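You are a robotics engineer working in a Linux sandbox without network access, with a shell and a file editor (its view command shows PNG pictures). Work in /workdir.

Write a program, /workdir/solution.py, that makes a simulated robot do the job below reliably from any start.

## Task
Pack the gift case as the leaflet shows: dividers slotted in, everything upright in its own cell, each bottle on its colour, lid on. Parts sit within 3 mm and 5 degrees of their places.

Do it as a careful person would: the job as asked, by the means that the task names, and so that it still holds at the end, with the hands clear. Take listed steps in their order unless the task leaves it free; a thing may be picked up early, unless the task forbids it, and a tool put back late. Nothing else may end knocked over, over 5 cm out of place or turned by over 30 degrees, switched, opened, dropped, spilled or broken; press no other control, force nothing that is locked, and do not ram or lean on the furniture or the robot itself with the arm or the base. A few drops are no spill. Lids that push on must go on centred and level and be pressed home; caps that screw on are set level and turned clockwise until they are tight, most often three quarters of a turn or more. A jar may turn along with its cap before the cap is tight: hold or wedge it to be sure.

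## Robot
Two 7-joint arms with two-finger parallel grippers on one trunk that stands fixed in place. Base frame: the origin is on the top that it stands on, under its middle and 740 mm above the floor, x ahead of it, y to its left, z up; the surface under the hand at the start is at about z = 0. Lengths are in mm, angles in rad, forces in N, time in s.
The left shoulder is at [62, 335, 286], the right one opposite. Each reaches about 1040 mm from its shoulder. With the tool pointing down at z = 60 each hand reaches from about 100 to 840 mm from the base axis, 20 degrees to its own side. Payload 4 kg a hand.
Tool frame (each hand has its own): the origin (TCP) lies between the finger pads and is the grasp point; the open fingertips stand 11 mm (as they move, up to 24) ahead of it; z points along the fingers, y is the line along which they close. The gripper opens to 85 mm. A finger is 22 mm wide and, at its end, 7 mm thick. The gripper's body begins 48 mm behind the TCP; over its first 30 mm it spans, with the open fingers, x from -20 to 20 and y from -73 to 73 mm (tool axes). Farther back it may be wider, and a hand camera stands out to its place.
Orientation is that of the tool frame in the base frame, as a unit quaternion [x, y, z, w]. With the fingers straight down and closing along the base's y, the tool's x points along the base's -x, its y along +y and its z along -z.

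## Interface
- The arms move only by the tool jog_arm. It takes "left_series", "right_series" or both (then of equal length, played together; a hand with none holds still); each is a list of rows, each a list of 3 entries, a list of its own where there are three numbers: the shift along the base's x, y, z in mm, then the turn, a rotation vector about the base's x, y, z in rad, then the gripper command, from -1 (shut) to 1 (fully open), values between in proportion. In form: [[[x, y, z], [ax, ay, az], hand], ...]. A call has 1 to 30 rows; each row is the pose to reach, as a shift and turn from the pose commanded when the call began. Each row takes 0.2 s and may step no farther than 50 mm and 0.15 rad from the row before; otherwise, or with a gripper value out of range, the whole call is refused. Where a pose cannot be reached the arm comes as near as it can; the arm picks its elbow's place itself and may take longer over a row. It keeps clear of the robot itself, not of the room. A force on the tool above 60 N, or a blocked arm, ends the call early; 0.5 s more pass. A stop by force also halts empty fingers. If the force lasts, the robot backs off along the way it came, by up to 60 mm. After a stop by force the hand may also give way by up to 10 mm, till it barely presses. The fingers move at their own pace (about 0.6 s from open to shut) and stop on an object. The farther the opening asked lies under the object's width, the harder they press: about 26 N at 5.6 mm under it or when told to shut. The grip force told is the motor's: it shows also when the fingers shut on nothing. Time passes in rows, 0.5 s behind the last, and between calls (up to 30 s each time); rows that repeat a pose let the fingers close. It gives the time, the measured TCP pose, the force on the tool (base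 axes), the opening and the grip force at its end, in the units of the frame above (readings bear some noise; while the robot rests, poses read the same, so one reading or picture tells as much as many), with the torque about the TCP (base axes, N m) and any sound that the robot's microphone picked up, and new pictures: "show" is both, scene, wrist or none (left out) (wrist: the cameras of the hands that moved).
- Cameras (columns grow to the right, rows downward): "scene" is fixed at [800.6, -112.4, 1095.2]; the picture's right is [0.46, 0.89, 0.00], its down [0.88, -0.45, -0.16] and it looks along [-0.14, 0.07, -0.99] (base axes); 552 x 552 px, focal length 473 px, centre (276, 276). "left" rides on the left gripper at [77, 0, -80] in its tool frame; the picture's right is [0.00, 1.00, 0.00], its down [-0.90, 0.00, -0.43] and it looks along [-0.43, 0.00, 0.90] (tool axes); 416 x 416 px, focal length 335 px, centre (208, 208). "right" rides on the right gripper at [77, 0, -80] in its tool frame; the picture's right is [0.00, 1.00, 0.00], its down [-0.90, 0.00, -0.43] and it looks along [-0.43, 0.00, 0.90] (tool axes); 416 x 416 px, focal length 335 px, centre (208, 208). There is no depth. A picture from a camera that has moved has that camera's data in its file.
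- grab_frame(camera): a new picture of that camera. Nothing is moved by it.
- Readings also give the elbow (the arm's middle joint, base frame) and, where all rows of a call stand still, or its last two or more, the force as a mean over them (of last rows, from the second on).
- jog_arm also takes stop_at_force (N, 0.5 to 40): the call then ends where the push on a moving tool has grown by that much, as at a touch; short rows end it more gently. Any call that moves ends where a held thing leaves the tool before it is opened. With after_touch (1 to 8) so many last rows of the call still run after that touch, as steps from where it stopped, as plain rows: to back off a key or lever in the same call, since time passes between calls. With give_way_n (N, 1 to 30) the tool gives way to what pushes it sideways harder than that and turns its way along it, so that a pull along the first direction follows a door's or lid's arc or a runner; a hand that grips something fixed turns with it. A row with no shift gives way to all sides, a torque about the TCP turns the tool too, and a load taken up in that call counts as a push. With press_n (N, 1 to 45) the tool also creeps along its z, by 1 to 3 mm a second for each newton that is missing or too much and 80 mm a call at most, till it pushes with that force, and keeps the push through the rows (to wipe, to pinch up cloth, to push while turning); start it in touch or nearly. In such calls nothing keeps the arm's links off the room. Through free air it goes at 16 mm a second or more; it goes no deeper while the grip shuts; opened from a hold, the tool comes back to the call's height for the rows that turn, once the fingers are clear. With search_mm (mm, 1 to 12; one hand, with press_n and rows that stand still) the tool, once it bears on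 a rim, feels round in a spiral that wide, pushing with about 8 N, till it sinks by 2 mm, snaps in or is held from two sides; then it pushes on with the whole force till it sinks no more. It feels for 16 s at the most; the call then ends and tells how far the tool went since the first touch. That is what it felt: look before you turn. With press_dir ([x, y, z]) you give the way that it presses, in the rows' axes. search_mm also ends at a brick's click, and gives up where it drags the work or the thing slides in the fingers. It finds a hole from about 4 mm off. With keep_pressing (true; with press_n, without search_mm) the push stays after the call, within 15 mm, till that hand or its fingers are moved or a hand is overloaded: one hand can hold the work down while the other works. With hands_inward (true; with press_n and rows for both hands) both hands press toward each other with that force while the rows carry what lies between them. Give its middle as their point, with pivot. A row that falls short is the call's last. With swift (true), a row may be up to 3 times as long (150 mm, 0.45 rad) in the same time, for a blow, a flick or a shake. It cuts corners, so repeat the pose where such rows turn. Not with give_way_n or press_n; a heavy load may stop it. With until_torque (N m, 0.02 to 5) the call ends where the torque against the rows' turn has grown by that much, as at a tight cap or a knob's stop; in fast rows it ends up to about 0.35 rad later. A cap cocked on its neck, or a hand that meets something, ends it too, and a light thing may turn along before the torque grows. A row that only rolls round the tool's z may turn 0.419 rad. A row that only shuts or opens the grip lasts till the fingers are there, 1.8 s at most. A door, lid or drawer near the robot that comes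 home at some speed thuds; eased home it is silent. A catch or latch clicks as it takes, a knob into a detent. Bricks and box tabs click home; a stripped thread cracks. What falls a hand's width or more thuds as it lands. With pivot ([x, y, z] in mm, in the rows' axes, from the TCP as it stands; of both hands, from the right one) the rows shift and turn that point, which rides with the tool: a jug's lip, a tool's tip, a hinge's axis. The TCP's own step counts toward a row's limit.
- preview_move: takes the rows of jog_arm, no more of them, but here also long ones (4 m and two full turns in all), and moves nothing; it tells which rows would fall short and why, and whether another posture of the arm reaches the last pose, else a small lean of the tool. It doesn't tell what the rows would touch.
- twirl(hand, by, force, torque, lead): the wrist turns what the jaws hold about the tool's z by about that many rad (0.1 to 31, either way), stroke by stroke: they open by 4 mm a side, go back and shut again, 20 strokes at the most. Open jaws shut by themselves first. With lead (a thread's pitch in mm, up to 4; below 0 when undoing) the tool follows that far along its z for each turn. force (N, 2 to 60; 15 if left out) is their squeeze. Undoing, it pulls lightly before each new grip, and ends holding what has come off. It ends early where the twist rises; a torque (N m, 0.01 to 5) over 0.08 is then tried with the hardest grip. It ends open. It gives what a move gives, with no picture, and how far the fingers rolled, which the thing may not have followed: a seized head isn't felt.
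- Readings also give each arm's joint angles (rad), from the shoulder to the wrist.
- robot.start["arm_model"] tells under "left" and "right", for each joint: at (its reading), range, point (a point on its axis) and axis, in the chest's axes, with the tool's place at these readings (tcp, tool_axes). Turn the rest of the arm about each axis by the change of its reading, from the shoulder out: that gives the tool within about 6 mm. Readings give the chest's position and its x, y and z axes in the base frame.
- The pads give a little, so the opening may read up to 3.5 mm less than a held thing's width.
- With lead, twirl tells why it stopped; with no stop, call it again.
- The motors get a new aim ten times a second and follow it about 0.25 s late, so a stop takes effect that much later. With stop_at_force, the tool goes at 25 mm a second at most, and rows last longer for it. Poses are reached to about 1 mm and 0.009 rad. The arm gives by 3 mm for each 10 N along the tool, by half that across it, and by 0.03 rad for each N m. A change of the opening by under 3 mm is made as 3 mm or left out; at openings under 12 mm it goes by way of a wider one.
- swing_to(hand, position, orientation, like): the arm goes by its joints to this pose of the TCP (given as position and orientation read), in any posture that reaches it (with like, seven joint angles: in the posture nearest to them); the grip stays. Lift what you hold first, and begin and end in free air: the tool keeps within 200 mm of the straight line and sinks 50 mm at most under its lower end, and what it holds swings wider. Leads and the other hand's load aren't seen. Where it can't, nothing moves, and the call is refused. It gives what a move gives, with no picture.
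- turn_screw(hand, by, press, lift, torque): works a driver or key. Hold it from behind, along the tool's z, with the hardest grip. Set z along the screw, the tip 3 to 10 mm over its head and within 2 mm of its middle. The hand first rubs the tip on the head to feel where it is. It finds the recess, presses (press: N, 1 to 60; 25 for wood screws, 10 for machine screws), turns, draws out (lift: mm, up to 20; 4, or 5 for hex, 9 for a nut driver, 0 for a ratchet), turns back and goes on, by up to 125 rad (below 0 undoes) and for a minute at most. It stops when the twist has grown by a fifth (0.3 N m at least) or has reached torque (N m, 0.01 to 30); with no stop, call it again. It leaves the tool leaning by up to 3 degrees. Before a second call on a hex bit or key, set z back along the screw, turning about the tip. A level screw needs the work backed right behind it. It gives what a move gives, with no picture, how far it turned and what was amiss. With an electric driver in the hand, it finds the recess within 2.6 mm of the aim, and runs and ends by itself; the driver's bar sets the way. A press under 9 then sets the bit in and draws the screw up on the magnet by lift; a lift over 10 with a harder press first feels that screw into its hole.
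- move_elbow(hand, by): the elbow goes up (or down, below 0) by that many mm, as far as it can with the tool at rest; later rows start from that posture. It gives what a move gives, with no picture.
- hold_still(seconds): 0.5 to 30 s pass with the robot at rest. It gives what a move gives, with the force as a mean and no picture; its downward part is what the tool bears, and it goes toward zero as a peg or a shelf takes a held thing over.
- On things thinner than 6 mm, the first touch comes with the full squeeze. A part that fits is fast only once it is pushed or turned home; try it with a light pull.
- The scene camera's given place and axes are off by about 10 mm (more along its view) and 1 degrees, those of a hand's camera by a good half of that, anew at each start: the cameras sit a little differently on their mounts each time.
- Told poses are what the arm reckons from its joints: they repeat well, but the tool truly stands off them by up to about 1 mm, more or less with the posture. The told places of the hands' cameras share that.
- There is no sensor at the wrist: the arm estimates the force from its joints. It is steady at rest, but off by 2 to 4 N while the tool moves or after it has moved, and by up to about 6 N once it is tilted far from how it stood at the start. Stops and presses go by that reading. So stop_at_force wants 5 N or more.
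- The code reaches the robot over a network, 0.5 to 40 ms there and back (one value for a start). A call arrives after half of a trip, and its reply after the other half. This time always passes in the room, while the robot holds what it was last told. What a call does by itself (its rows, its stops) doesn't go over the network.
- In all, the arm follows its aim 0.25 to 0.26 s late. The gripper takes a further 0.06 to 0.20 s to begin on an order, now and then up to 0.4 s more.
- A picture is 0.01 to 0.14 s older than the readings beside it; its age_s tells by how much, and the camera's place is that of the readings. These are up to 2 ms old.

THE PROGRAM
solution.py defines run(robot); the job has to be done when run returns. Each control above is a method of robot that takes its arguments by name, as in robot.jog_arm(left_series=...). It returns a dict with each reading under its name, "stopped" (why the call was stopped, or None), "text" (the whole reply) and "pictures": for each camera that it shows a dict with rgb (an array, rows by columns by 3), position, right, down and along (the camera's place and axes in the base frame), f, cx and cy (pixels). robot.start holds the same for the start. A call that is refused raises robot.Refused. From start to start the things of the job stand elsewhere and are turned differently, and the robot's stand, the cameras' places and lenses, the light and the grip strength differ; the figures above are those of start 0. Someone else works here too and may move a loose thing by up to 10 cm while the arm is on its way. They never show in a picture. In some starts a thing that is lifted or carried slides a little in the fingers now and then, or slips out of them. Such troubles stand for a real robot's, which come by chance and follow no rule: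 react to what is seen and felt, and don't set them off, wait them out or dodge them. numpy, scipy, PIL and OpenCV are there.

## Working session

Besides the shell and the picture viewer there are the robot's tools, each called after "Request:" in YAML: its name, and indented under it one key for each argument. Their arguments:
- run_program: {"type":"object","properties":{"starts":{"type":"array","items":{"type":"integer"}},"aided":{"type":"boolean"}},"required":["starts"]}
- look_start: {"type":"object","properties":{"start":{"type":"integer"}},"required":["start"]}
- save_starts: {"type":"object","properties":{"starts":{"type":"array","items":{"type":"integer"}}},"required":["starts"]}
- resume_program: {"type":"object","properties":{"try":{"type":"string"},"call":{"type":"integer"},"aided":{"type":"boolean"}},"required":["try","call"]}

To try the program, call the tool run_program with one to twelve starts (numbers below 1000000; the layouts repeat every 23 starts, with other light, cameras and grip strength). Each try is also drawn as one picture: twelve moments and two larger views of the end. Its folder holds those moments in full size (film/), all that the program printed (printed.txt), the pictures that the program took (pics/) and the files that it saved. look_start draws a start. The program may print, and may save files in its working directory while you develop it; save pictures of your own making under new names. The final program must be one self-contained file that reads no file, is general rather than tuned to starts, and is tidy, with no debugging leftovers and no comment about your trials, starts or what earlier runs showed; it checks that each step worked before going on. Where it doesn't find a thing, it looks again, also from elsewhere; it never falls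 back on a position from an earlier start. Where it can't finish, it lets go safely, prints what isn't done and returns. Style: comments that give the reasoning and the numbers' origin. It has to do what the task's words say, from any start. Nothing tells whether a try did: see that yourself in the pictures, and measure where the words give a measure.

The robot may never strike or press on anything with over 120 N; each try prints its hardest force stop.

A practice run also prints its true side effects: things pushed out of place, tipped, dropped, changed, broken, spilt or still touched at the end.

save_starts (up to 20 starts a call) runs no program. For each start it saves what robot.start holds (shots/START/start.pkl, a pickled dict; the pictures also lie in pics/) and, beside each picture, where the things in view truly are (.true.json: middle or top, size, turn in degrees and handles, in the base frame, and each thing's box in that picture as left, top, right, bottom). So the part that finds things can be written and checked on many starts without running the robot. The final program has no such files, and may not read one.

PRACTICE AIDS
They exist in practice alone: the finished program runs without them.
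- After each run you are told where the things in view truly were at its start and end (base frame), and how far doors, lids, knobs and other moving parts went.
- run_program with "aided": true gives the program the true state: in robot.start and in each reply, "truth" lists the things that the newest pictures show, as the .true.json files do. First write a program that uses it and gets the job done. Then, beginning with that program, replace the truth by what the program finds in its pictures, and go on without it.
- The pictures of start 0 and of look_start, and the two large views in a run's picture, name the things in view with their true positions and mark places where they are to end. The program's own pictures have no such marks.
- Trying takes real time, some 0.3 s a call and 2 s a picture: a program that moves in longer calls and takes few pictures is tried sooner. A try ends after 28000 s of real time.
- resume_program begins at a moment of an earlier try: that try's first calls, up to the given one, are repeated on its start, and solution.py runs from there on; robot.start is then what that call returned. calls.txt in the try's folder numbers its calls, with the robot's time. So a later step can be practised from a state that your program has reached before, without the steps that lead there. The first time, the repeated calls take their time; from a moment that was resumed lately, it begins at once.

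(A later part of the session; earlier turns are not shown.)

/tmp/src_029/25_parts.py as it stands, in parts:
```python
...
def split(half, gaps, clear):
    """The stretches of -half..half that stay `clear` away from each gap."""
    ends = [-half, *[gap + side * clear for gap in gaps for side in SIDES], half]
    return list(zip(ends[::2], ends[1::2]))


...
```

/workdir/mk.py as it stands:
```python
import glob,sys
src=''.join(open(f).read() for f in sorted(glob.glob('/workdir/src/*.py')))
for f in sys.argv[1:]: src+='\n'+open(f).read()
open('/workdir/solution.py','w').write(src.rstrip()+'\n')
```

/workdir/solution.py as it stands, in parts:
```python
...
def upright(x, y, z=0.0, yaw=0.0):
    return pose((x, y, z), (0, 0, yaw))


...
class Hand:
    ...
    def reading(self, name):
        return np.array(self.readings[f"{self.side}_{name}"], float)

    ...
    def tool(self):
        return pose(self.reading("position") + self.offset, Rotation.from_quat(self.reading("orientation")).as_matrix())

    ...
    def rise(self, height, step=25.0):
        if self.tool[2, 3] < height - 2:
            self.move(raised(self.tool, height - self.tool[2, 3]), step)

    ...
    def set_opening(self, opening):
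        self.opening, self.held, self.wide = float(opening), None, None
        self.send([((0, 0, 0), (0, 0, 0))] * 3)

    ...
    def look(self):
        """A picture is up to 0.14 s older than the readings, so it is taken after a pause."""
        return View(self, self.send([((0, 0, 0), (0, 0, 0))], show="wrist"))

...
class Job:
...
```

View /workdir/runs/030_start148/film.png

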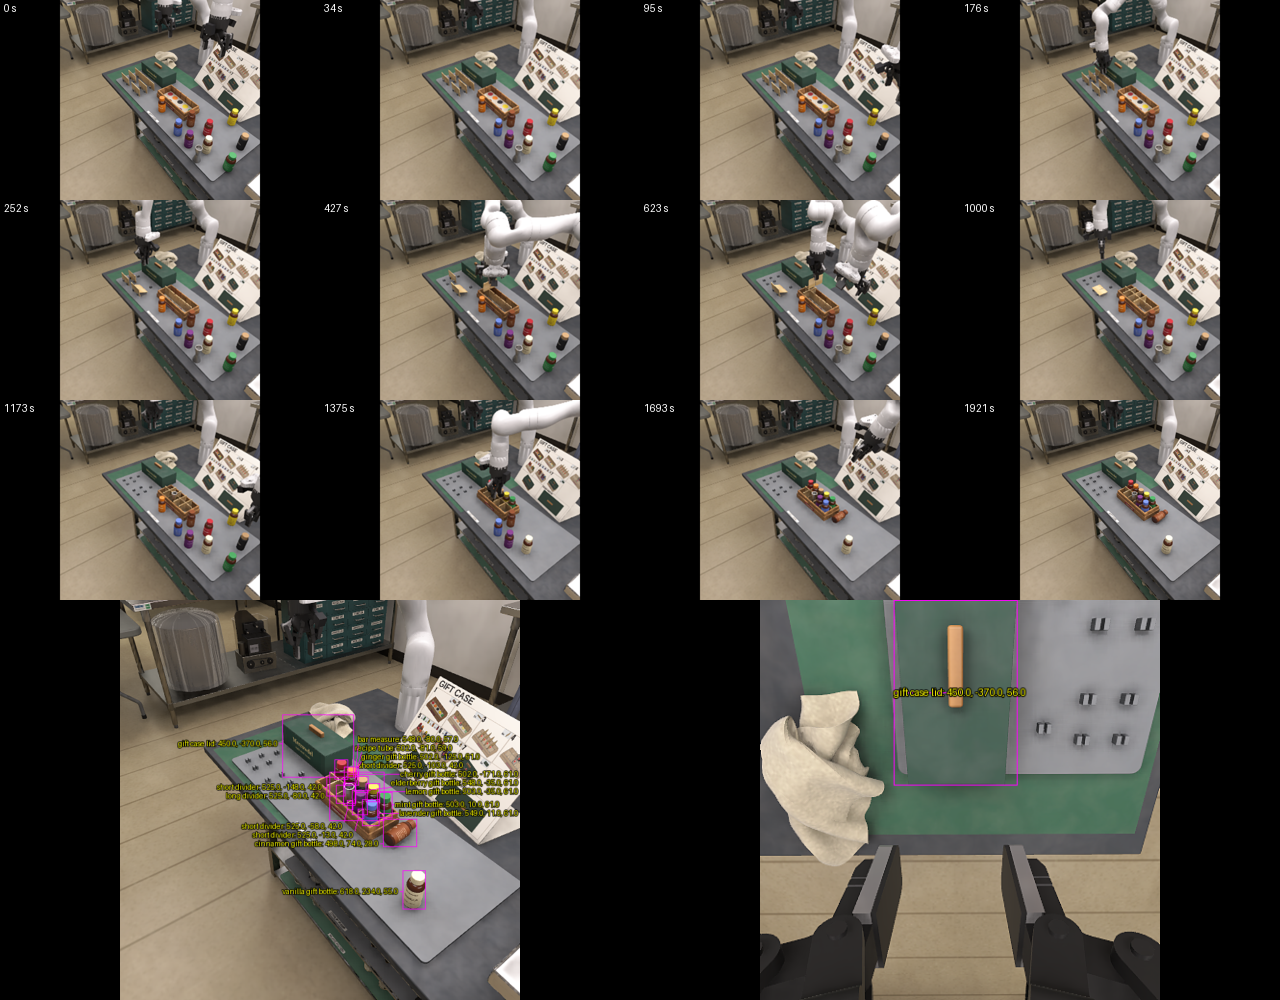

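```bash
cd /workdir && sed -n 1067,1086p runs/030_start144/log.txt | cut -c1-260; echo; sed -n 1448,1468p runs/030_start148/log.txt | cut -c1-260; echo;  sed -n 1306,1322p runs/030_start148/log.txt | cut -c1-260; echo; grep -h -B1 "left the tool" runs/0[123]*/log.txt | cut -c1-140 | tail -90
```

```text
=== pack red bottle
  #566 jog r 1347.0 4 [501.5, -125.9, 229.6] F [0.8, -2.4, -0.6] w 40.3  
  #567 jog r 1350.0 12 [450.1, -429.9, 340.0] F [0.7, -1.4, -1.9] w 40.3  
  #568 jog l 1353.1 13 [696.3, 233.9, 194.4] F [2.2, 2.0, 0.8] w 40.3  
  #569 jog l 1353.8 1 [696.3, 234.1, 194.4] F [1.8, 1.8, 0.9] w 40.3 {'show': 'wrist'} 
refit red bottle 1 [696.16 233.98   8.  ] [-0.18  0.16  0.01  0.    0.   -0.  ] 0.8 [134] 134
  #570 jog l 1354.9 2 [696.3, 233.6, 143.8] F [0.6, 0.3, -0.9] w 40.3  
  #571 jog l 1355.8 2 [697.0, 233.8, 137.1] F [1.3, -0.2, 1.3] w 40.3 {'stop_at_force': 6} 
  #572 jog l 1356.5 1 [696.8, 233.3, 137.3] F [1.1, 0.4, 1.7] w 40.3 {'show': 'wrist'} 
refit red bottle 1 [696.27 233.97   8.  ] [ 0.1  -0.01 -0.08  0.    0.   -0.  ] 0.9 [134 144] 278
     settle [-0.28  0.51  0.  ] [ 1.41  4.24 -2.83]
  #573 jog l 1358.8 8 [696.2, 234.6, 107.5] F [0.7, 0.9, 1.4] w 40.3 {'stop_at_force': 6} 
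  #574 jog l 1360.3 3 [696.3, 234.7, 108.2] F [-0.1, 0.7, 1.0] w 26.9  
  #575 jog l 1361.8 8 [696.1, 234.0, 183.0] F [1.1, -0.2, 2.0] w 0.0  stopped in row 5 (left hand): the held thing left the tool; the commanded pose is now the  heard:thud
  #576 jog l 1363.3 3 [696.2, 234.1, 183.2] F [1.0, -0.3, 2.1] w 39.9   heard:thud
  #577 jog l 1364.4 3 [696.2, 234.4, 213.5] F [1.0, 0.3, 1.0] w 39.9  
  #578 jog r 1365.7 4 [449.6, -430.0, 370.6] F [1.5, -1.9, -1.9] w 40.3  
  #579 jog r 1366.6 2 [449.8, -430.1, 339.6] F [0.5, -1.9, -0.9] w 40.3  
  #580 jog l 1367.5 2 [695.4, 234.1, 229.8] F [0.1, 0.8, -1.4] w 39.9  
  #581 jog l 1370.5 12 [451.0, 429.7, 340.0] F [1.3, 1.4, 1.0] w 39.9  

=== pack brown bottle
  #681 jog l 1532.6 4 [547.3, -35.2, 229.7] F [-1.2, -0.4, 0.0] w 39.9  
  #682 jog l 1536.7 18 [450.0, 429.4, 340.2] F [-1.0, -2.1, 1.1] w 39.9  
  #683 jog r 1541.2 19 [569.4, 80.5, 195.0] F [1.2, 1.7, 1.9] w 40.3  
  #684 jog r 1541.9 1 [569.5, 80.0, 194.9] F [0.9, 1.6, 2.0] w 40.3 {'show': 'wrist'} 
refit brown bottle 1 [568.45  79.06   8.  ] [-0.65  0.01  0.1  -0.    0.   -0.  ] 0.91 [171] 171
  #685 jog r 1542.9 2 [569.0, 80.2, 143.6] F [1.4, 1.7, 3.3] w 40.3  
  #686 jog r 1543.8 2 [568.4, 79.5, 137.5] F [2.6, 0.1, 1.5] w 40.3 {'stop_at_force': 6} 
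  #687 jog r 1544.5 1 [568.3, 79.6, 137.4] F [2.7, -0.1, 1.5] w 40.3 {'show': 'wrist'} 
refit brown bottle 1 [568.43  78.93   8.  ] [-0.02 -0.14 -0.33 -0.   -0.    0.  ] 0.94 [171 162] 333
     settle [0.47 0.2  0.  ] [ 1.59 -1.22  0.81]
  #688 jog r 1546.7 8 [568.9, 79.8, 107.7] F [1.2, 2.1, 2.5] w 40.3 {'stop_at_force': 6} 
  #689 jog r 1548.2 3 [568.8, 79.7, 108.9] F [1.6, 2.5, 3.0] w 27.7  
  #690 jog r 1550.6 8 [568.9, 79.5, 225.4] F [1.3, 2.4, 1.4] w 0.0  stopped in row 8 (right hand): the held thing left the tool; the commanded pose is now the heard:thud
  #691 jog l 1551.9 4 [450.1, 428.7, 369.8] F [-1.2, -0.9, 0.5] w 39.9  
  #692 jog r 1553.4 3 [568.8, 79.5, 225.2] F [1.2, 2.6, 1.5] w 39.9  
  #693 jog r 1554.7 4 [568.5, 79.8, 255.3] F [-0.2, 1.1, 3.6] w 39.9  
  #694 jog r 1559.0 19 [450.7, -429.2, 339.7] F [-1.1, 1.0, 1.3] w 39.9  
  #695 jog l 1559.9 2 [449.6, 428.9, 340.5] F [-0.7, 0.6, 1.2] w 39.9  
  #696 jog l 1562.4 6 [434.9, 552.5, 325.0] F [-0.8, -0.1, 0.2] w 39.9  
  #697 jog l 1563.8 1 [434.9, 552.6, 325.0] F [-0.8, 0.2, 0.1] w 39.9 {'show': 'wrist'} 

=== pack blue bottle
  #585 jog l 1375.3 22 [605.9, 0.7, 188.5] F [-1.6, -2.1, 0.0] w 39.9  
  #586 jog l 1378.7 14 [657.2, 84.8, 194.5] F [-1.8, -1.7, 0.6] w 39.9  
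  #587 jog l 1379.4 1 [657.0, 84.6, 194.5] F [-1.8, -1.7, 0.8] w 39.9 {'show': 'wrist'} 
refit blue bottle 1 [657.22  86.01   8.  ] [ 0.11  0.2  -0.13  0.    0.    0.  ] 0.91 [171] 171
  #588 jog l 1380.4 2 [657.3, 85.8, 144.2] F [-1.0, -0.4, 0.2] w 39.9  
  #589 jog l 1381.3 2 [656.0, 84.6, 136.2] F [-2.0, -1.0, 1.4] w 39.9 {'stop_at_force': 6} 
  #590 jog l 1382.0 1 [656.4, 84.6, 136.9] F [-2.2, -1.1, 1.2] w 39.9 {'show': 'wrist'} 
refit blue bottle 1 [657.08  86.07   8.  ] [-0.14  0.06  0.19 -0.   -0.   -0.  ] 0.92 [171 176] 347
     settle [0.34 0.6  0.  ] [-2.93 -3.38  3.97]
  #591 jog l 1384.2 8 [656.7, 85.0, 107.9] F [-2.3, -1.4, 1.6] w 39.9 {'stop_at_force': 6} 
  #592 jog l 1385.8 3 [656.7, 85.0, 108.0] F [-2.1, -1.5, 2.1] w 27.7  
  #593 jog l 1387.3 8 [656.5, 85.0, 188.8] F [-1.3, -1.4, 0.3] w 0.0  stopped in row 6 (left hand): the held thing left the tool; the commanded pose is now the 
  #594 jog l 1388.6 3 [656.5, 85.0, 188.8] F [-1.0, -1.9, 0.4] w 39.9  
  #595 jog l 1390.1 4 [656.4, 84.7, 218.9] F [-0.8, -0.3, -0.7] w 39.9  
  #596 jog r 1391.2 3 [450.6, -429.4, 370.4] F [-0.3, -0.5, 1.1] w 40.3  
  #597 jog r 1392.1 2 [450.0, -428.9, 339.3] F [-1.1, 0.3, 1.3] w 40.3  

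  #78 jog r 180.2 8 [559.3, -272.3, 180.3] F [-1.1, -0.2, -1.8] w 0.0  stopped in row 7 (right hand): the held thing left the tool; the comm
--
  #109 jog r 244.6 3 [560.1, -154.8, 71.8] F [1.1, -0.1, 0.6] w 2.7  
  #110 jog r 246.1 8 [560.4, -155.9, 150.8] F [1.3, -0.4, 0.4] w 0.0  stopped in row 6 (right hand): the held thing left the tool; the comma
--
  #248 jog r 516.5 3 [560.0, -285.3, 71.9] F [0.2, -0.6, 1.0] w 2.7  
  #249 jog r 518.0 8 [559.5, -285.0, 156.4] F [0.4, -0.9, -1.3] w 0.0  stopped in row 6 (right hand): the held thing left the tool; the comm
--
  #303 jog r 608.5 3 [560.3, -284.9, 71.9] F [1.5, -0.4, 0.3] w 2.7  
  #304 jog r 610.1 8 [559.8, -285.5, 174.3] F [1.0, -0.6, 0.1] w 0.0  stopped in row 7 (right hand): the held thing left the tool; the comma
--
  #76 jog r 182.1 3 [559.5, -363.7, 71.7] F [-1.3, -1.2, 0.0] w 3.1  
  #77 jog r 183.6 8 [559.0, -363.7, 147.3] F [-0.4, -0.2, 0.5] w 0.0  stopped in row 5 (right hand): the held thing left the tool; the comma
--
  #2 jog r 609.6 3 [560.3, -284.7, 58.8] F [-0.3, 0.7, 0.8] w 2.7  
  #3 jog r 611.3 8 [560.1, -285.2, 166.5] F [0.4, 0.3, 0.5] w 0.0  stopped in row 7 (right hand): the held thing left the tool; the commande
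--
  #1 jog r 518.0 6 [559.7, -285.4, 159.3] F [0.2, -0.7, -1.3] w 0.0  stopped in row 6 (right hand): the held thing left the tool; the comman
--
    raise Trouble(f"the {self.side} arm was stopped: {reply['stopped']}")
<run_path>.Trouble: the right arm was stopped: stopped in row 6 (right hand): the held thing left the tool; the commanded pose is now the me
--
  #204 jog r 432.4 7 [579.3, -280.8, 290.5] F [-0.1, 0.7, -2.8] w 66.0  
  #205 jog l 436.2 21 [580.4, -146.8, 323.2] F [0.2, -3.3, 2.7] w 0.0  stopped in row 17 (left hand): the held thing left the tool; the comm
--
  #474 jog r 1040.6 7 [579.8, -294.5, 234.5] F [-0.6, -1.9, -1.4] w 65.9  
  #475 jog l 1043.6 18 [580.1, -194.4, 224.5] F [2.5, -2.2, -0.4] w 0.0  stopped in row 13 (left hand): the held thing left the tool; the co
--
  #710 jog r 1631.9 3 [549.3, -581.5, 103.7] F [-1.1, -0.2, 2.0] w 14.0  
  #711 jog r 1633.6 8 [549.3, -581.1, 199.8] F [-1.4, 0.1, -0.4] w 0.0  stopped in row 6 (right hand): the held thing left the tool; the com
--
  #364 jog r 1277.0 13 [624.7, -155.1, 31.8] F [0.4, 0.2, 1.3] w 66.9 {'stop_at_force': 6} 
  #365 jog r 1278.5 3 [624.8, -156.0, 33.2] F [0.6, -1.2, 1.1] w 2.9  stopped in row 1 (right hand): the held thing left the tool; the comma
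--
  #170 jog r 369.8 3 [659.3, -336.1, 71.5] F [-1.7, 0.8, 2.6] w 2.8  
  #171 jog r 371.2 8 [659.4, -336.1, 157.2] F [0.0, 0.7, -0.1] w 0.0  stopped in row 6 (right hand): the held thing left the tool; the comma
--
  #371 jog l 738.3 3 [450.1, 324.5, 107.6] F [1.3, 1.0, 1.9] w 27.6  
  #372 jog l 739.6 8 [450.4, 324.5, 183.8] F [0.3, 0.6, 0.5] w 0.0  stopped in row 5 (left hand): the held thing left the tool; the commande
--
  #539 jog r 1124.8 3 [609.8, -300.7, 72.5] F [1.3, -1.1, 1.3] w 2.7  
  #540 jog r 1126.3 8 [609.9, -300.4, 147.9] F [1.1, -0.6, -1.0] w 0.0  stopped in row 5 (right hand): the held thing left the tool; the com
--
  #264 jog l 579.9 3 [628.4, 524.5, 108.4] F [0.0, 1.6, -0.8] w 26.8  
  #265 jog l 581.4 8 [628.3, 524.3, 183.1] F [0.3, 1.3, -1.9] w 0.0  stopped in row 5 (left hand): the held thing left the tool; the command
--
  #149 jog r 314.6 3 [660.0, -255.8, 72.1] F [-0.3, 0.4, 0.7] w 2.9  
  #150 jog r 316.0 8 [660.0, -255.9, 159.4] F [-1.1, 0.1, 1.4] w 0.0  stopped in row 6 (right hand): the held thing left the tool; the comma
--
  #487 jog l 959.1 3 [528.6, 338.6, 109.0] F [2.1, -0.7, -1.0] w 27.2  
  #488 jog l 960.8 8 [528.7, 339.1, 199.9] F [1.6, -0.9, -0.3] w 0.0  stopped in row 6 (left hand): the held thing left the tool; the comman
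--
  #75 jog r 175.3 3 [558.3, -370.0, 72.4] F [-2.0, 0.4, -0.1] w 2.8  
  #76 jog r 176.8 8 [558.7, -369.7, 167.1] F [-1.4, 0.4, -0.3] w 0.0  stopped in row 6 (right hand): the held thing left the tool; the comma
--
  #166 jog r 364.2 8 [559.4, -384.8, 189.8] F [1.3, 0.5, -1.9] w 2.9  
  #167 jog r 365.8 18 [537.2, -284.6, 189.5] F [2.7, -0.5, -0.9] w 0.0  stopped in row 7 (right hand): the held thing left the tool; the com
--
  #314 jog r 702.6 8 [576.9, -323.4, 151.1] F [1.5, 0.2, -1.9] w 56.0  
  #315 jog r 706.6 22 [564.2, -315.2, 162.3] F [1.3, 0.7, -1.8] w 0.0  stopped in row 17 (right hand): the held thing left the tool; the com
--
  #621 jog l 1338.3 3 [495.3, 290.1, 108.9] F [1.9, 2.1, 0.6] w 27.2  
  #622 jog l 1340.0 8 [495.5, 289.9, 203.5] F [2.4, 2.5, 0.2] w 0.0  stopped in row 6 (left hand): the held thing left the tool; the command
--
  #447 jog r 954.5 3 [450.1, -370.3, 110.9] F [0.3, 1.2, 1.3] w 14.1  
  #448 jog r 956.1 8 [449.8, -370.4, 201.3] F [0.9, 0.8, 1.3] w 0.0  stopped in row 6 (right hand): the held thing left the tool; the comman
--
  #300 jog l 636.0 3 [387.4, 519.5, 107.7] F [-0.2, -0.3, 0.8] w 26.9  
  #301 jog l 637.6 8 [387.8, 519.4, 193.9] F [-1.7, -1.9, -0.8] w 0.0  stopped in row 6 (left hand): the held thing left the tool; the comma
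--
  #516 jog r 1038.6 3 [400.2, -169.9, 111.4] F [-0.6, -1.2, 0.0] w 14.0  
  #517 jog r 1040.1 8 [399.6, -169.9, 202.7] F [-1.5, 0.4, -0.8] w 0.0  stopped in row 6 (right hand): the held thing left the tool; the com
--
  #218 jog r 539.5 3 [658.9, -305.9, 72.4] F [-0.5, -0.6, -0.1] w 2.7  
  #219 jog r 541.0 8 [658.9, -305.3, 166.7] F [-0.3, -1.3, -2.8] w 0.0  stopped in row 6 (right hand): the held thing left the tool; the com
--
  #574 jog l 1360.3 3 [696.3, 234.7, 108.2] F [-0.1, 0.7, 1.0] w 26.9  
  #575 jog l 1361.8 8 [696.1, 234.0, 183.0] F [1.1, -0.2, 2.0] w 0.0  stopped in row 5 (left hand): the held thing left the tool; the comman
--
  #106 jog r 246.5 8 [609.5, -302.8, 189.3] F [0.5, 0.0, 0.5] w 2.7  
  #107 jog r 247.8 18 [597.7, -279.9, 189.1] F [1.5, 0.4, 1.2] w 0.0  stopped in row 5 (right hand): the held thing left the tool; the comma
--
  #592 jog l 1385.8 3 [656.7, 85.0, 108.0] F [-2.1, -1.5, 2.1] w 27.7  
  #593 jog l 1387.3 8 [656.5, 85.0, 188.8] F [-1.3, -1.4, 0.3] w 0.0  stopped in row 6 (left hand): the held thing left the tool; the comman
--
  #689 jog r 1548.2 3 [568.8, 79.7, 108.9] F [1.6, 2.5, 3.0] w 27.7  
  #690 jog r 1550.6 8 [568.9, 79.5, 225.4] F [1.3, 2.4, 1.4] w 0.0  stopped in row 8 (right hand): the held thing left the tool; the command
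--
  #76 jog r 174.2 3 [510.0, -219.4, 71.9] F [0.0, 0.8, 0.4] w 2.9  
  #77 jog r 176.2 8 [510.3, -219.1, 189.4] F [-1.6, -0.3, -0.2] w 0.0  stopped in row 8 (right hand): the held thing left the tool; the comm
```

View /workdir/runs/030_start144/film.png

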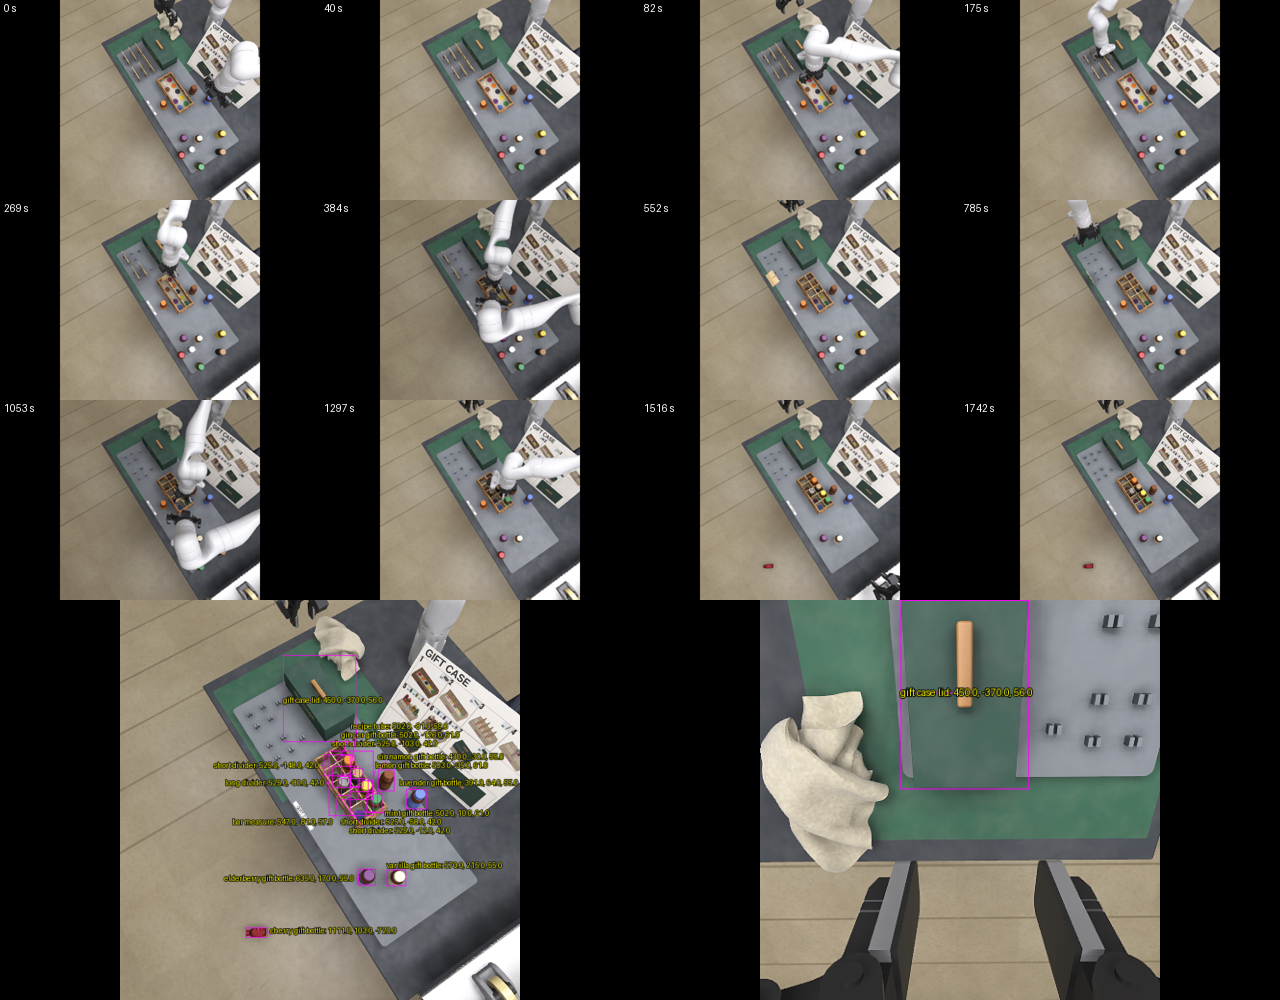

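```bash
cd /workdir && cat > t49.py <<'EOF'
import glob,re
for f in sorted(glob.glob('runs/0[23]*/log.txt')):
    L=open(f).read().split('\n'); cur=None
    for i,l in enumerate(L):
        if l.startswith('=== pack'): cur=l[9:]
        if 'left the tool' in l and cur and ('bottle' in cur or cur in('measure','recipe tube')):
            b=[x for x in L[:i] if x.startswith('refit '+cur)][-1]
            a=[x for x in L[i:] if x.startswith('refit '+cur)]
            print(f,cur,l[:75]); print('    before',b[:70]); 
            for x in a[:3]: print('    after ',x[:130])
EOF
python t49.py; cat e8.py; cat st.py; cat e9.py; cat show.py ld.py sh.py
```

```text
runs/028_start108/log.txt yellow bottle   #372 jog l 739.6 8 [450.4, 324.5, 183.8] F [0.3, 0.6, 0.5] w 0.0  stopped
    before refit yellow bottle 1 [449.82 324.52   8.  ] [-0.05 -0.02  0.03  0.   
    after  refit yellow bottle 2 [502.49  65.15  14.  ] [ 0.29 -0.41 -0.09  0.    0.   -0.  ] 0.4 [0 0] 568
    after  refit yellow bottle 1 [450.73 324.65   8.  ] [ 0.73  0.65 -0.73  0.    0.   -0.  ] 0.94 [0 0] 780
    after  refit yellow bottle 1 [450.91 324.64   8.  ] [ 0.17 -0.01 -0.01  0.    0.    0.  ] 0.89 [153] 153
runs/029_start110/log.txt green bottle   #265 jog l 581.4 8 [628.3, 524.3, 183.1] F [0.3, 1.3, -1.9] w 0.0  stoppe
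    before refit green bottle 1 [628.3  524.29   8.  ] [ 0.05 -0.11 -0.21  0.    
    after  refit green bottle 2 [454.22 206.6   14.  ] [-2.94 -1.38 -0.2   0.    0.    0.  ] 0.31 [0 0] 846
    after  refit green bottle 1 [628.64 523.42   8.  ] [ 0.64 -0.58 -0.43 -0.    0.   -0.  ] 0.93 [0 0] 432
    after  refit green bottle 1 [628.71 523.39   8.  ] [ 0.07 -0.04 -0.27  0.   -0.    0.  ] 0.75 [153] 153
runs/029_start115/log.txt cream bottle   #488 jog l 960.8 8 [528.7, 339.1, 199.9] F [1.6, -0.9, -0.3] w 0.0  stopp
    before refit cream bottle 1 [528.38 338.35   8.  ] [ 0.11  0.01  0.03  0.    
    after  refit cream bottle 2 [ 547.99 -119.5    14.  ] [ 1.55 -0.51  0.02 -0.   -0.   -0.  ] 0.26 [0 0] 960
    after  refit cream bottle 1 [530.11 338.27   8.  ] [ 0.11  0.27 -0.07 -0.    0.   -0.  ] 0.87 [0 0] 826
    after  refit cream bottle 1 [530.23 338.07   8.  ] [ 0.11 -0.2   0.31  0.    0.   -0.  ] 0.93 [136] 136
runs/029_start124/log.txt cream bottle   #622 jog l 1340.0 8 [495.5, 289.9, 203.5] F [2.4, 2.5, 0.2] w 0.0  stoppe
    before refit cream bottle 1 [495.29 289.4    8.  ] [ 0.02 -0.07  0.08 -0.    
    after  refit cream bottle 2 [ 496.63 -120.37   14.  ] [-0.06  0.6   0.08 -0.    0.    0.  ] 0.37 [0 0] 888
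    after  refit cream bottle 1 [495.37 285.54   8.  ] [-0.63 -0.46 -0.7  -0.    0.   -0.  ] 0.9 [0 0] 742
    after  refit cream bottle 1 [495.87 285.42   8.  ] [ 0.5  -0.12  0.08  0.    0.   -0.  ] 0.92 [171] 171
runs/030_start133/log.txt yellow bottle   #301 jog l 637.6 8 [387.8, 519.4, 193.9] F [-1.7, -1.9, -0.8] w 0.0  stop
    before refit yellow bottle 1 [387.93 519.2    8.  ] [ 0.06 -0.01  0.29  0.   
    after  refit yellow bottle 2 [450.17 164.25  14.  ] [-0.9   2.08 -0.54 -0.    0.    0.  ] 0.35 [0 0] 715
    after  refit yellow bottle 1 [386.49 519.85   8.  ] [ 0.49 -0.15 -0.31 -0.    0.    0.  ] 0.94 [0 0] 524
    after  refit yellow bottle 1 [386.41 519.38   8.  ] [-0.08 -0.46  0.43  0.    0.   -0.  ] 0.97 [172] 172
runs/030_start144/log.txt red bottle   #575 jog l 1361.8 8 [696.1, 234.0, 183.0] F [1.1, -0.2, 2.0] w 0.0  stopp
    before refit red bottle 1 [696.27 233.97   8.  ] [ 0.1  -0.01 -0.08  0.    0.
    after  refit red bottle 2 [ 502.41 -170.72   14.  ] [ 0.15 -0.37  0.05  0.    0.   -0.  ] 0.37 [25  0] 712
    after  refit red bottle 2 [ 502.21 -169.82   14.  ] [ 1.26  0.19 -0.43 -0.    0.    0.  ] 0.38 [0 0] 834
    after  refit red bottle 2 [ 501.92 -171.     14.  ] [ 0.08  0.46  0.07  0.    0.   -0.  ] 0.35 [64  0] 681
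runs/030_start148/log.txt blue bottle   #593 jog l 1387.3 8 [656.5, 85.0, 188.8] F [-1.3, -1.4, 0.3] w 0.0  stopp
    before refit blue bottle 1 [657.08  86.07   8.  ] [-0.14  0.06  0.19 -0.   -0
    after  refit blue bottle 2 [548.92   8.21  14.  ] [-1.4  -0.53  0.34  0.   -0.   -0.  ] 0.35 [0 0] 1049
    after  refit blue bottle 1 [655.76  88.28   8.  ] [-0.24  0.28 -0.14 -0.    0.   -0.  ] 0.97 [0 0] 735
    after  refit blue bottle 1 [656.17  88.27   8.  ] [ 0.41 -0.01 -0.02 -0.   -0.    0.  ] 0.88 [172] 172
runs/030_start148/log.txt brown bottle   #690 jog r 1550.6 8 [568.9, 79.5, 225.4] F [1.3, 2.4, 1.4] w 0.0  stopped
    before refit brown bottle 1 [568.43  78.93   8.  ] [-0.02 -0.14 -0.33 -0.   -
    after  refit brown bottle 2 [ 547.92 -123.88   14.  ] [ 0.95 -0.28  0.68 -0.    0.   -0.  ] 0.36 [0 0] 919
    after  refit brown bottle 2 [ 549.73 -125.69   14.  ] [-0.46 -1.75 -0.25 -0.    0.   -0.  ] 0.36 [0 0] 823
    after  refit brown bottle 2 [ 543.65 -123.85   14.  ] [ 1.38  4.33 -0.2   0.    0.   -0.  ] 0.41 [0 0] 865

def run(robot):
    j=Job(robot); b=j.bench; rng=np.random.default_rng()
    for hand in j.hands: hand.unwind(); hand.set_opening(85)
    j.calibrate()
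    take=j.take; dropped=set()
    def take2(hand,part,grip):
        take(hand,part,grip)
        if isinstance(part,Divider) and part.name not in dropped:
            dropped.add(part.name); s=rng.choice((-1,1))
            a=(s*rng.uniform(1,3),rng.uniform(-1,1),-rng.uniform(20,55)); t=(0,-s*rng.uniform(.03,.2),0)
            LOG('DROP',part.name,a,t)
            hand.nudge(a,t,step=10); hand.set_opening(14)
            r=robot.grab_frame(camera='scene')
            raise Trouble('dropped for the test')
    j.take=take2
    try:
        for p in b.parts[:5]: j.pack(p)
        if b.lid.ground<MAT: j.pack(b.lid)
    except Trouble as t: print('FAILED',t)
    for h in j.hands: h.rest()
    print([p.name for p in b.parts if p.packed])
"""st.py RUN NPACKED X Y [extra code] -> e_state.py: restores the program's state for a resume"""
import sys,re,numpy as np
run,n,X,Y=sys.argv[1],int(sys.argv[2]),float(sys.argv[3]),float(sys.argv[4])
M={}
for l in open(f'runs/{run}/log.txt'):
    if l.startswith('calibrate'):
        g=[np.array(a.split(),float) for a in re.findall(r'\[([^\]]*)\]',l)]; M[l.split()[1]]=(g[1].tolist(),(g[2]/1e3).tolist()); C=g[0].tolist()
open('e_state.py','w').write(f'''
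def restore(robot):
    j=Job(robot); b=j.bench
    for h in j.hands:
        m={M}[h.side]; h.mount=NOMINAL_MOUNT@pose(*m); h.opening=min(85.0,float(h.reading('width')))
    C={C}; b.case.frame=upright(C[0],C[1],MAT,np.pi/2 if abs(C[3]-np.pi/2)<.01 else C[3])
    for p,(dx,dy) in zip(b.parts,((0,0),(100,65),(100,-65),(50,65),(50,-65))):
        p.home=upright({X}+dx,{Y}+dy,MAT,np.pi/2)
    for p in b.parts[:{n}]: p.packed=True
    return j,b
''')

def run(robot):
    j,b=restore(robot)
    for p in b.parts[2:5]: p.frame=p.home.copy()
    for p in b.parts[:1]: p.frame=b.seat(p)
    try:
        for p in b.parts[:5]: j.pack(p)
    except Trouble as t: print('FAILED',t)
    for h in j.hands: h.rest()
    print([p.name for p in b.parts if p.packed])
from dev import *
run=sys.argv[1]; R,Vw,C=replay(run)
ids=[int(a) for a in sys.argv[2:]]
mont([Vw[i].rgb.astype(np.uint8) for i in ids],'v/a.png',3 if len(ids)!=4 else 2,1.3)
import pickle,numpy as np
def load(n): return pickle.load(open(f'/workdir/runs/{n}/log.pkl','rb'))
def rec(n): return pickle.load(open(f'/workdir/runs/{n}/rec.pkl','rb'))
def pics(R): return [(i,s,o) for i,(n,k,o) in enumerate(R) if o and n!='start' for s in o.get('pictures',{}) if s!='scene']
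import pickle,sys
from PIL import Image
def mont(ims,out,cols,scale):
    ims=[Image.fromarray(i) for i in ims]
    w=int(max(i.width for i in ims)*scale);h=int(max(i.height for i in ims)*scale)
    rows=(len(ims)+cols-1)//cols
    M=Image.new('RGB',(w*cols,h*rows))
    for k,i in enumerate(ims):
        M.paste(i.resize((int(i.width*scale),int(i.height*scale)),Image.BICUBIC),((k%cols)*w,(k//cols)*h))
    M.save(out)
```

```bash
cd /workdir && cp solution.py /tmp/sol_030.py && cp -r src /tmp/src_030 && head -c 600 runs/030_start144/calls.txt; sed -n 572,578p runs/030_start144/calls.txt | cut -c1-200; cat > e10.py <<'EOF'

def run(robot):
    j=Job(robot)
    hand=min(j.hands,key=lambda h:h.tool[2,3])
    hand.set_opening(SQ)
    print('width',hand.reading('width'),'grip',hand.reading('grip_force'))
    hand.held=np.eye(4)
    try: hand.rise(hand.tool[2,3]+117)
    except Trouble as t: print(t,hand.tool[2,3],hand.reading('width'))
    hand.look(); robot.grab_frame(camera='scene')
    robot.hold_still(seconds=2); hand.look(); robot.grab_frame(camera='scene')
EOF
echo "SQ=25.5" > e_sq.py; python mk.py e_sq.py e10.py devwrap.py
```

```text
1 3.4 s swing_to
2 4.5 s jog_arm
3 12.3 s swing_to
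4 13.4 s jog_arm
5 15.1 s jog_arm
6 15.8 s jog_arm
7 17.3 s jog_arm
8 18.1 s jog_arm
9 19.6 s jog_arm
10 20.3 s jog_arm
11 21.8 s jog_arm
12 22.5 s jog_arm
13 24.0 s jog_arm
14 24.7 s jog_arm
15 26.2 s jog_arm
16 26.9 s jog_arm
17 28.5 s jog_arm
18 29.2 s jog_arm
19 30.7 s jog_arm
20 31.4 s jog_arm
21 32.9 s jog_arm
22 33.6 s jog_arm
23 35.1 s jog_arm
24 35.9 s jog_arm
25 37.8 s jog_arm
26 39.6 s jog_arm
27 40.3 s jog_arm
28 41.9 s jog_arm
29 42.5 s jog_arm
30 44.2 s jog_arm
31 44.9 s jog_arm
32 46.5 s jog_arm
33 47.1 s jog_arm
34 48.8 s jog_a572 1356.5 s jog_arm
573 1358.8 s jog_arm
574 1360.3 s jog_arm
575 1361.8 s jog_arm
576 1363.3 s jog_arm
577 1364.4 s jog_arm
578 1365.7 s jog_arm
```

Request:
resume_program:
  try: "030_start144"
  call: 573

```text
start 144: the program ran to its end; ended at 1366 s after 7 calls; force stops 0; side effects: none; picture: runs/031_start144/film.png
truly, at the start (base frame, mm): long divider middle [560.0, -370.0, 36.0], turned 90.0 degrees; short divider middle [660.0, -435.0, 36.0], turned 90.0 degrees; short divider middle [660.0, -305.0, 36.0], turned 90.0 degrees; short divider middle [610.0, -435.0, 36.0], turned 90.0 degrees; short divider middle [610.0, -305.0, 36.0], turned 90.0 degrees; cherry gift bottle middle [696.0, 235.0, 55.0], turned -12.0 degrees; ginger gift bottle middle [626.0, -47.0, 55.0], turned 9.0 degrees; lemon gift bottle middle [453.0, 260.0, 55.0], turned 20.0 degrees; mint gift bottle middle [646.0, 333.0, 55.0], turned 6.0 degrees; vanilla gift bottle middle [570.0, 215.0, 55.0], turned 161.0 degrees; cinnamon gift bottle middle [430.0, -30.0, 55.0], turned -101.0 degrees; elderberry gift bottle middle [635.0, 170.0, 55.0], turned 56.0 degrees; lavender gift bottle middle [391.0, 64.0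, 55.0], turned -5.0 degrees; recipe tube middle [510.0, 334.0, 53.0], turned -107.0 degrees; bar measure middle [635.0, 240.0, 51.0], turned 90.0 degrees; gift case lid middle [450.0, -370.0, 56.0], turned 90.0 degrees
truly, at the end (base frame, mm): long divider middle [525.0, -80.0, 42.0], turned -90.0 degrees; short divider middle [525.0, -58.0, 42.0], turned -180.0 degrees; short divider middle [525.0, -12.0, 42.0], turned 180.0 degrees; short divider middle [525.0, -148.0, 42.0], turned 180.0 degrees; short divider middle [525.0, -103.0, 42.0], turned 180.0 degrees; cherry gift bottle middle [697.0, 234.0, 55.0], turned -16.0 degrees; ginger gift bottle middle [502.0, -126.0, 61.0], turned 9.0 degrees; lemon gift bottle middle [503.0, -35.0, 61.0], turned 64.0 degrees; mint gift bottle middle [502.0, 10.0, 61.0], turned 32.0 degrees; vanilla gift bottle middle [570.0, 215.0, 55.0], turned 161.0 degrees; cinnamon gift bottle middle [430.0, -30.0, 55.0], turned -101.0 degrees; elderberry gift bottle middle [635.0, 170.0, 55.0], turned 56.0 degrees; lavender gift bottle middle [391.0, 64.0, 55.0], turned -5.0 degrees; recipe tube middle [502.0, -81.0, 59.0], turned -61.0 degrees; bar measure middle [547.0, -81.0, 57.0], turned 105.0 degrees; gift case lid middle [450.0, -370.0, 56.0], turned 90.0 degrees
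width 26.9 grip 17.0
it slipped out of the fingers 194.6 26.0
```

```bash
cd /workdir
tail -3 solution.py; grep -n "^SQ" solution.py
```

```text
    try: _run(_Rec(robot))
    except Exception: LOG(_tb.format_exc()); raise
    finally: _pk.dump(_REC,open('rec.pkl','wb'))
1563:SQ=25.5
```

Request:
resume_program:
  try: "030_start148"
  call: 688

```text
start 148: the program ran to its end; ended at 1555 s after 7 calls; force stops 0; side effects: none; picture: runs/032_start148/film.png
truly, at the start (base frame, mm): long divider middle [560.0, -370.0, 36.0], turned 90.0 degrees; short divider middle [660.0, -435.0, 36.0], turned 90.0 degrees; short divider middle [660.0, -305.0, 36.0], turned 90.0 degrees; short divider middle [610.0, -435.0, 36.0], turned 90.0 degrees; short divider middle [610.0, -305.0, 36.0], turned 90.0 degrees; cherry gift bottle middle [545.0, 170.0, 55.0], turned 100.0 degrees; ginger gift bottle middle [624.0, -88.0, 55.0], turned 109.0 degrees; lemon gift bottle middle [395.0, 192.0, 55.0], turned -116.0 degrees; mint gift bottle middle [606.0, 344.0, 55.0], turned -144.0 degrees; vanilla gift bottle middle [618.0, 234.0, 55.0], turned 107.0 degrees; cinnamon gift bottle middle [569.0, 79.0, 55.0], turned 20.0 degrees; elderberry gift bottle middle [661.0, 166.0, 55.0], turned 174.0 degrees; lavender gift bottle middle [657.0, 86.0, 55.0], turned 12.0 degrees; recipe tube middle [480.0, 311.0, 53.0], turned 47.0 degrees; bar measure middle [682.0, 242.0, 51.0], turned 39.0 degrees; gift case lid middle [450.0, -370.0, 56.0], turned 90.0 degrees
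truly, at the end (base frame, mm): long divider middle [525.0, -80.0, 42.0], turned 90.0 degrees; short divider middle [525.0, -148.0, 42.0], turned 0.0 degrees; short divider middle [525.0, -58.0, 42.0], turned 0.0 degrees; short divider middle [525.0, -103.0, 42.0], turned 0.0 degrees; short divider middle [525.0, -13.0, 42.0], turned 0.0 degrees; cherry gift bottle middle [502.0, -171.0, 61.0], turned -122.0 degrees; ginger gift bottle middle [502.0, -125.0, 61.0], turned 109.0 degrees; lemon gift bottle middle [503.0, -35.0, 61.0], turned -89.0 degrees; mint gift bottle middle [503.0, 10.0, 61.0], turned -99.0 degrees; vanilla gift bottle middle [618.0, 234.0, 55.0], turned 107.0 degrees; cinnamon gift bottle middle [492.0, 119.0, 28.0], turned -77.0 degrees; elderberry gift bottle middle [548.0, -35.0, 61.0], turned 174.0 degrees; lavender gift bottle middle [549.0, 11.0, 61.0], turned -1.0 degrees; recipe tube middle [502.0, -81.0, 59.0], turned 92.0 degrees; bar measure middle [548.0, -80.0, 57.0], turned 23.0 degrees; gift case lid middle [450.0, -370.0, 56.0], turned 90.0 degrees
width 27.7 grip 16.1
it slipped out of the fingers 226.0 24.7
```

```bash
cd /workdir && grep "show" runs/030_start148/log.txt | awk '{print $1,$3,$6,$7,$8}' | sed -n '/#697/,$p' | head -22 | tr '\n' ';'; python show.py 030_start148 701 703 705 707 709 711
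```

```text
#697 l [434.9, 552.6, 325.0];#699 l [434.2, 413.6, 325.1];#701 l [434.5, 273.0, 325.9];#703 l [434.0, 132.9, 325.4];#705 l [434.8, -7.1, 324.8];#707 l [574.3, -6.9, 325.0];#709 l [574.5, 133.3, 325.4];#711 l [574.5, 272.9, 325.6];#713 l [574.0, 413.3, 324.6];#715 l [574.6, 552.7, 325.0];#718 r [437.6, -553.9, 324.2];#720 r [438.0, -413.8, 324.8];#722 r [437.9, -273.8, 324.1];#724 r [437.2, -133.7, 324.1];#726 r [437.6, 6.1, 323.9];#728 r [578.0, 6.8, 324.0];#730 r [577.9, -133.8, 323.9];#732 r [577.5, -273.8, 324.0];#734 r [577.5, -414.0, 323.8];#736 r [577.7, -553.4, 324.5];#743 l [421.7, 578.2, 324.3];#745 l [422.2, 438.0, 325.4];
```

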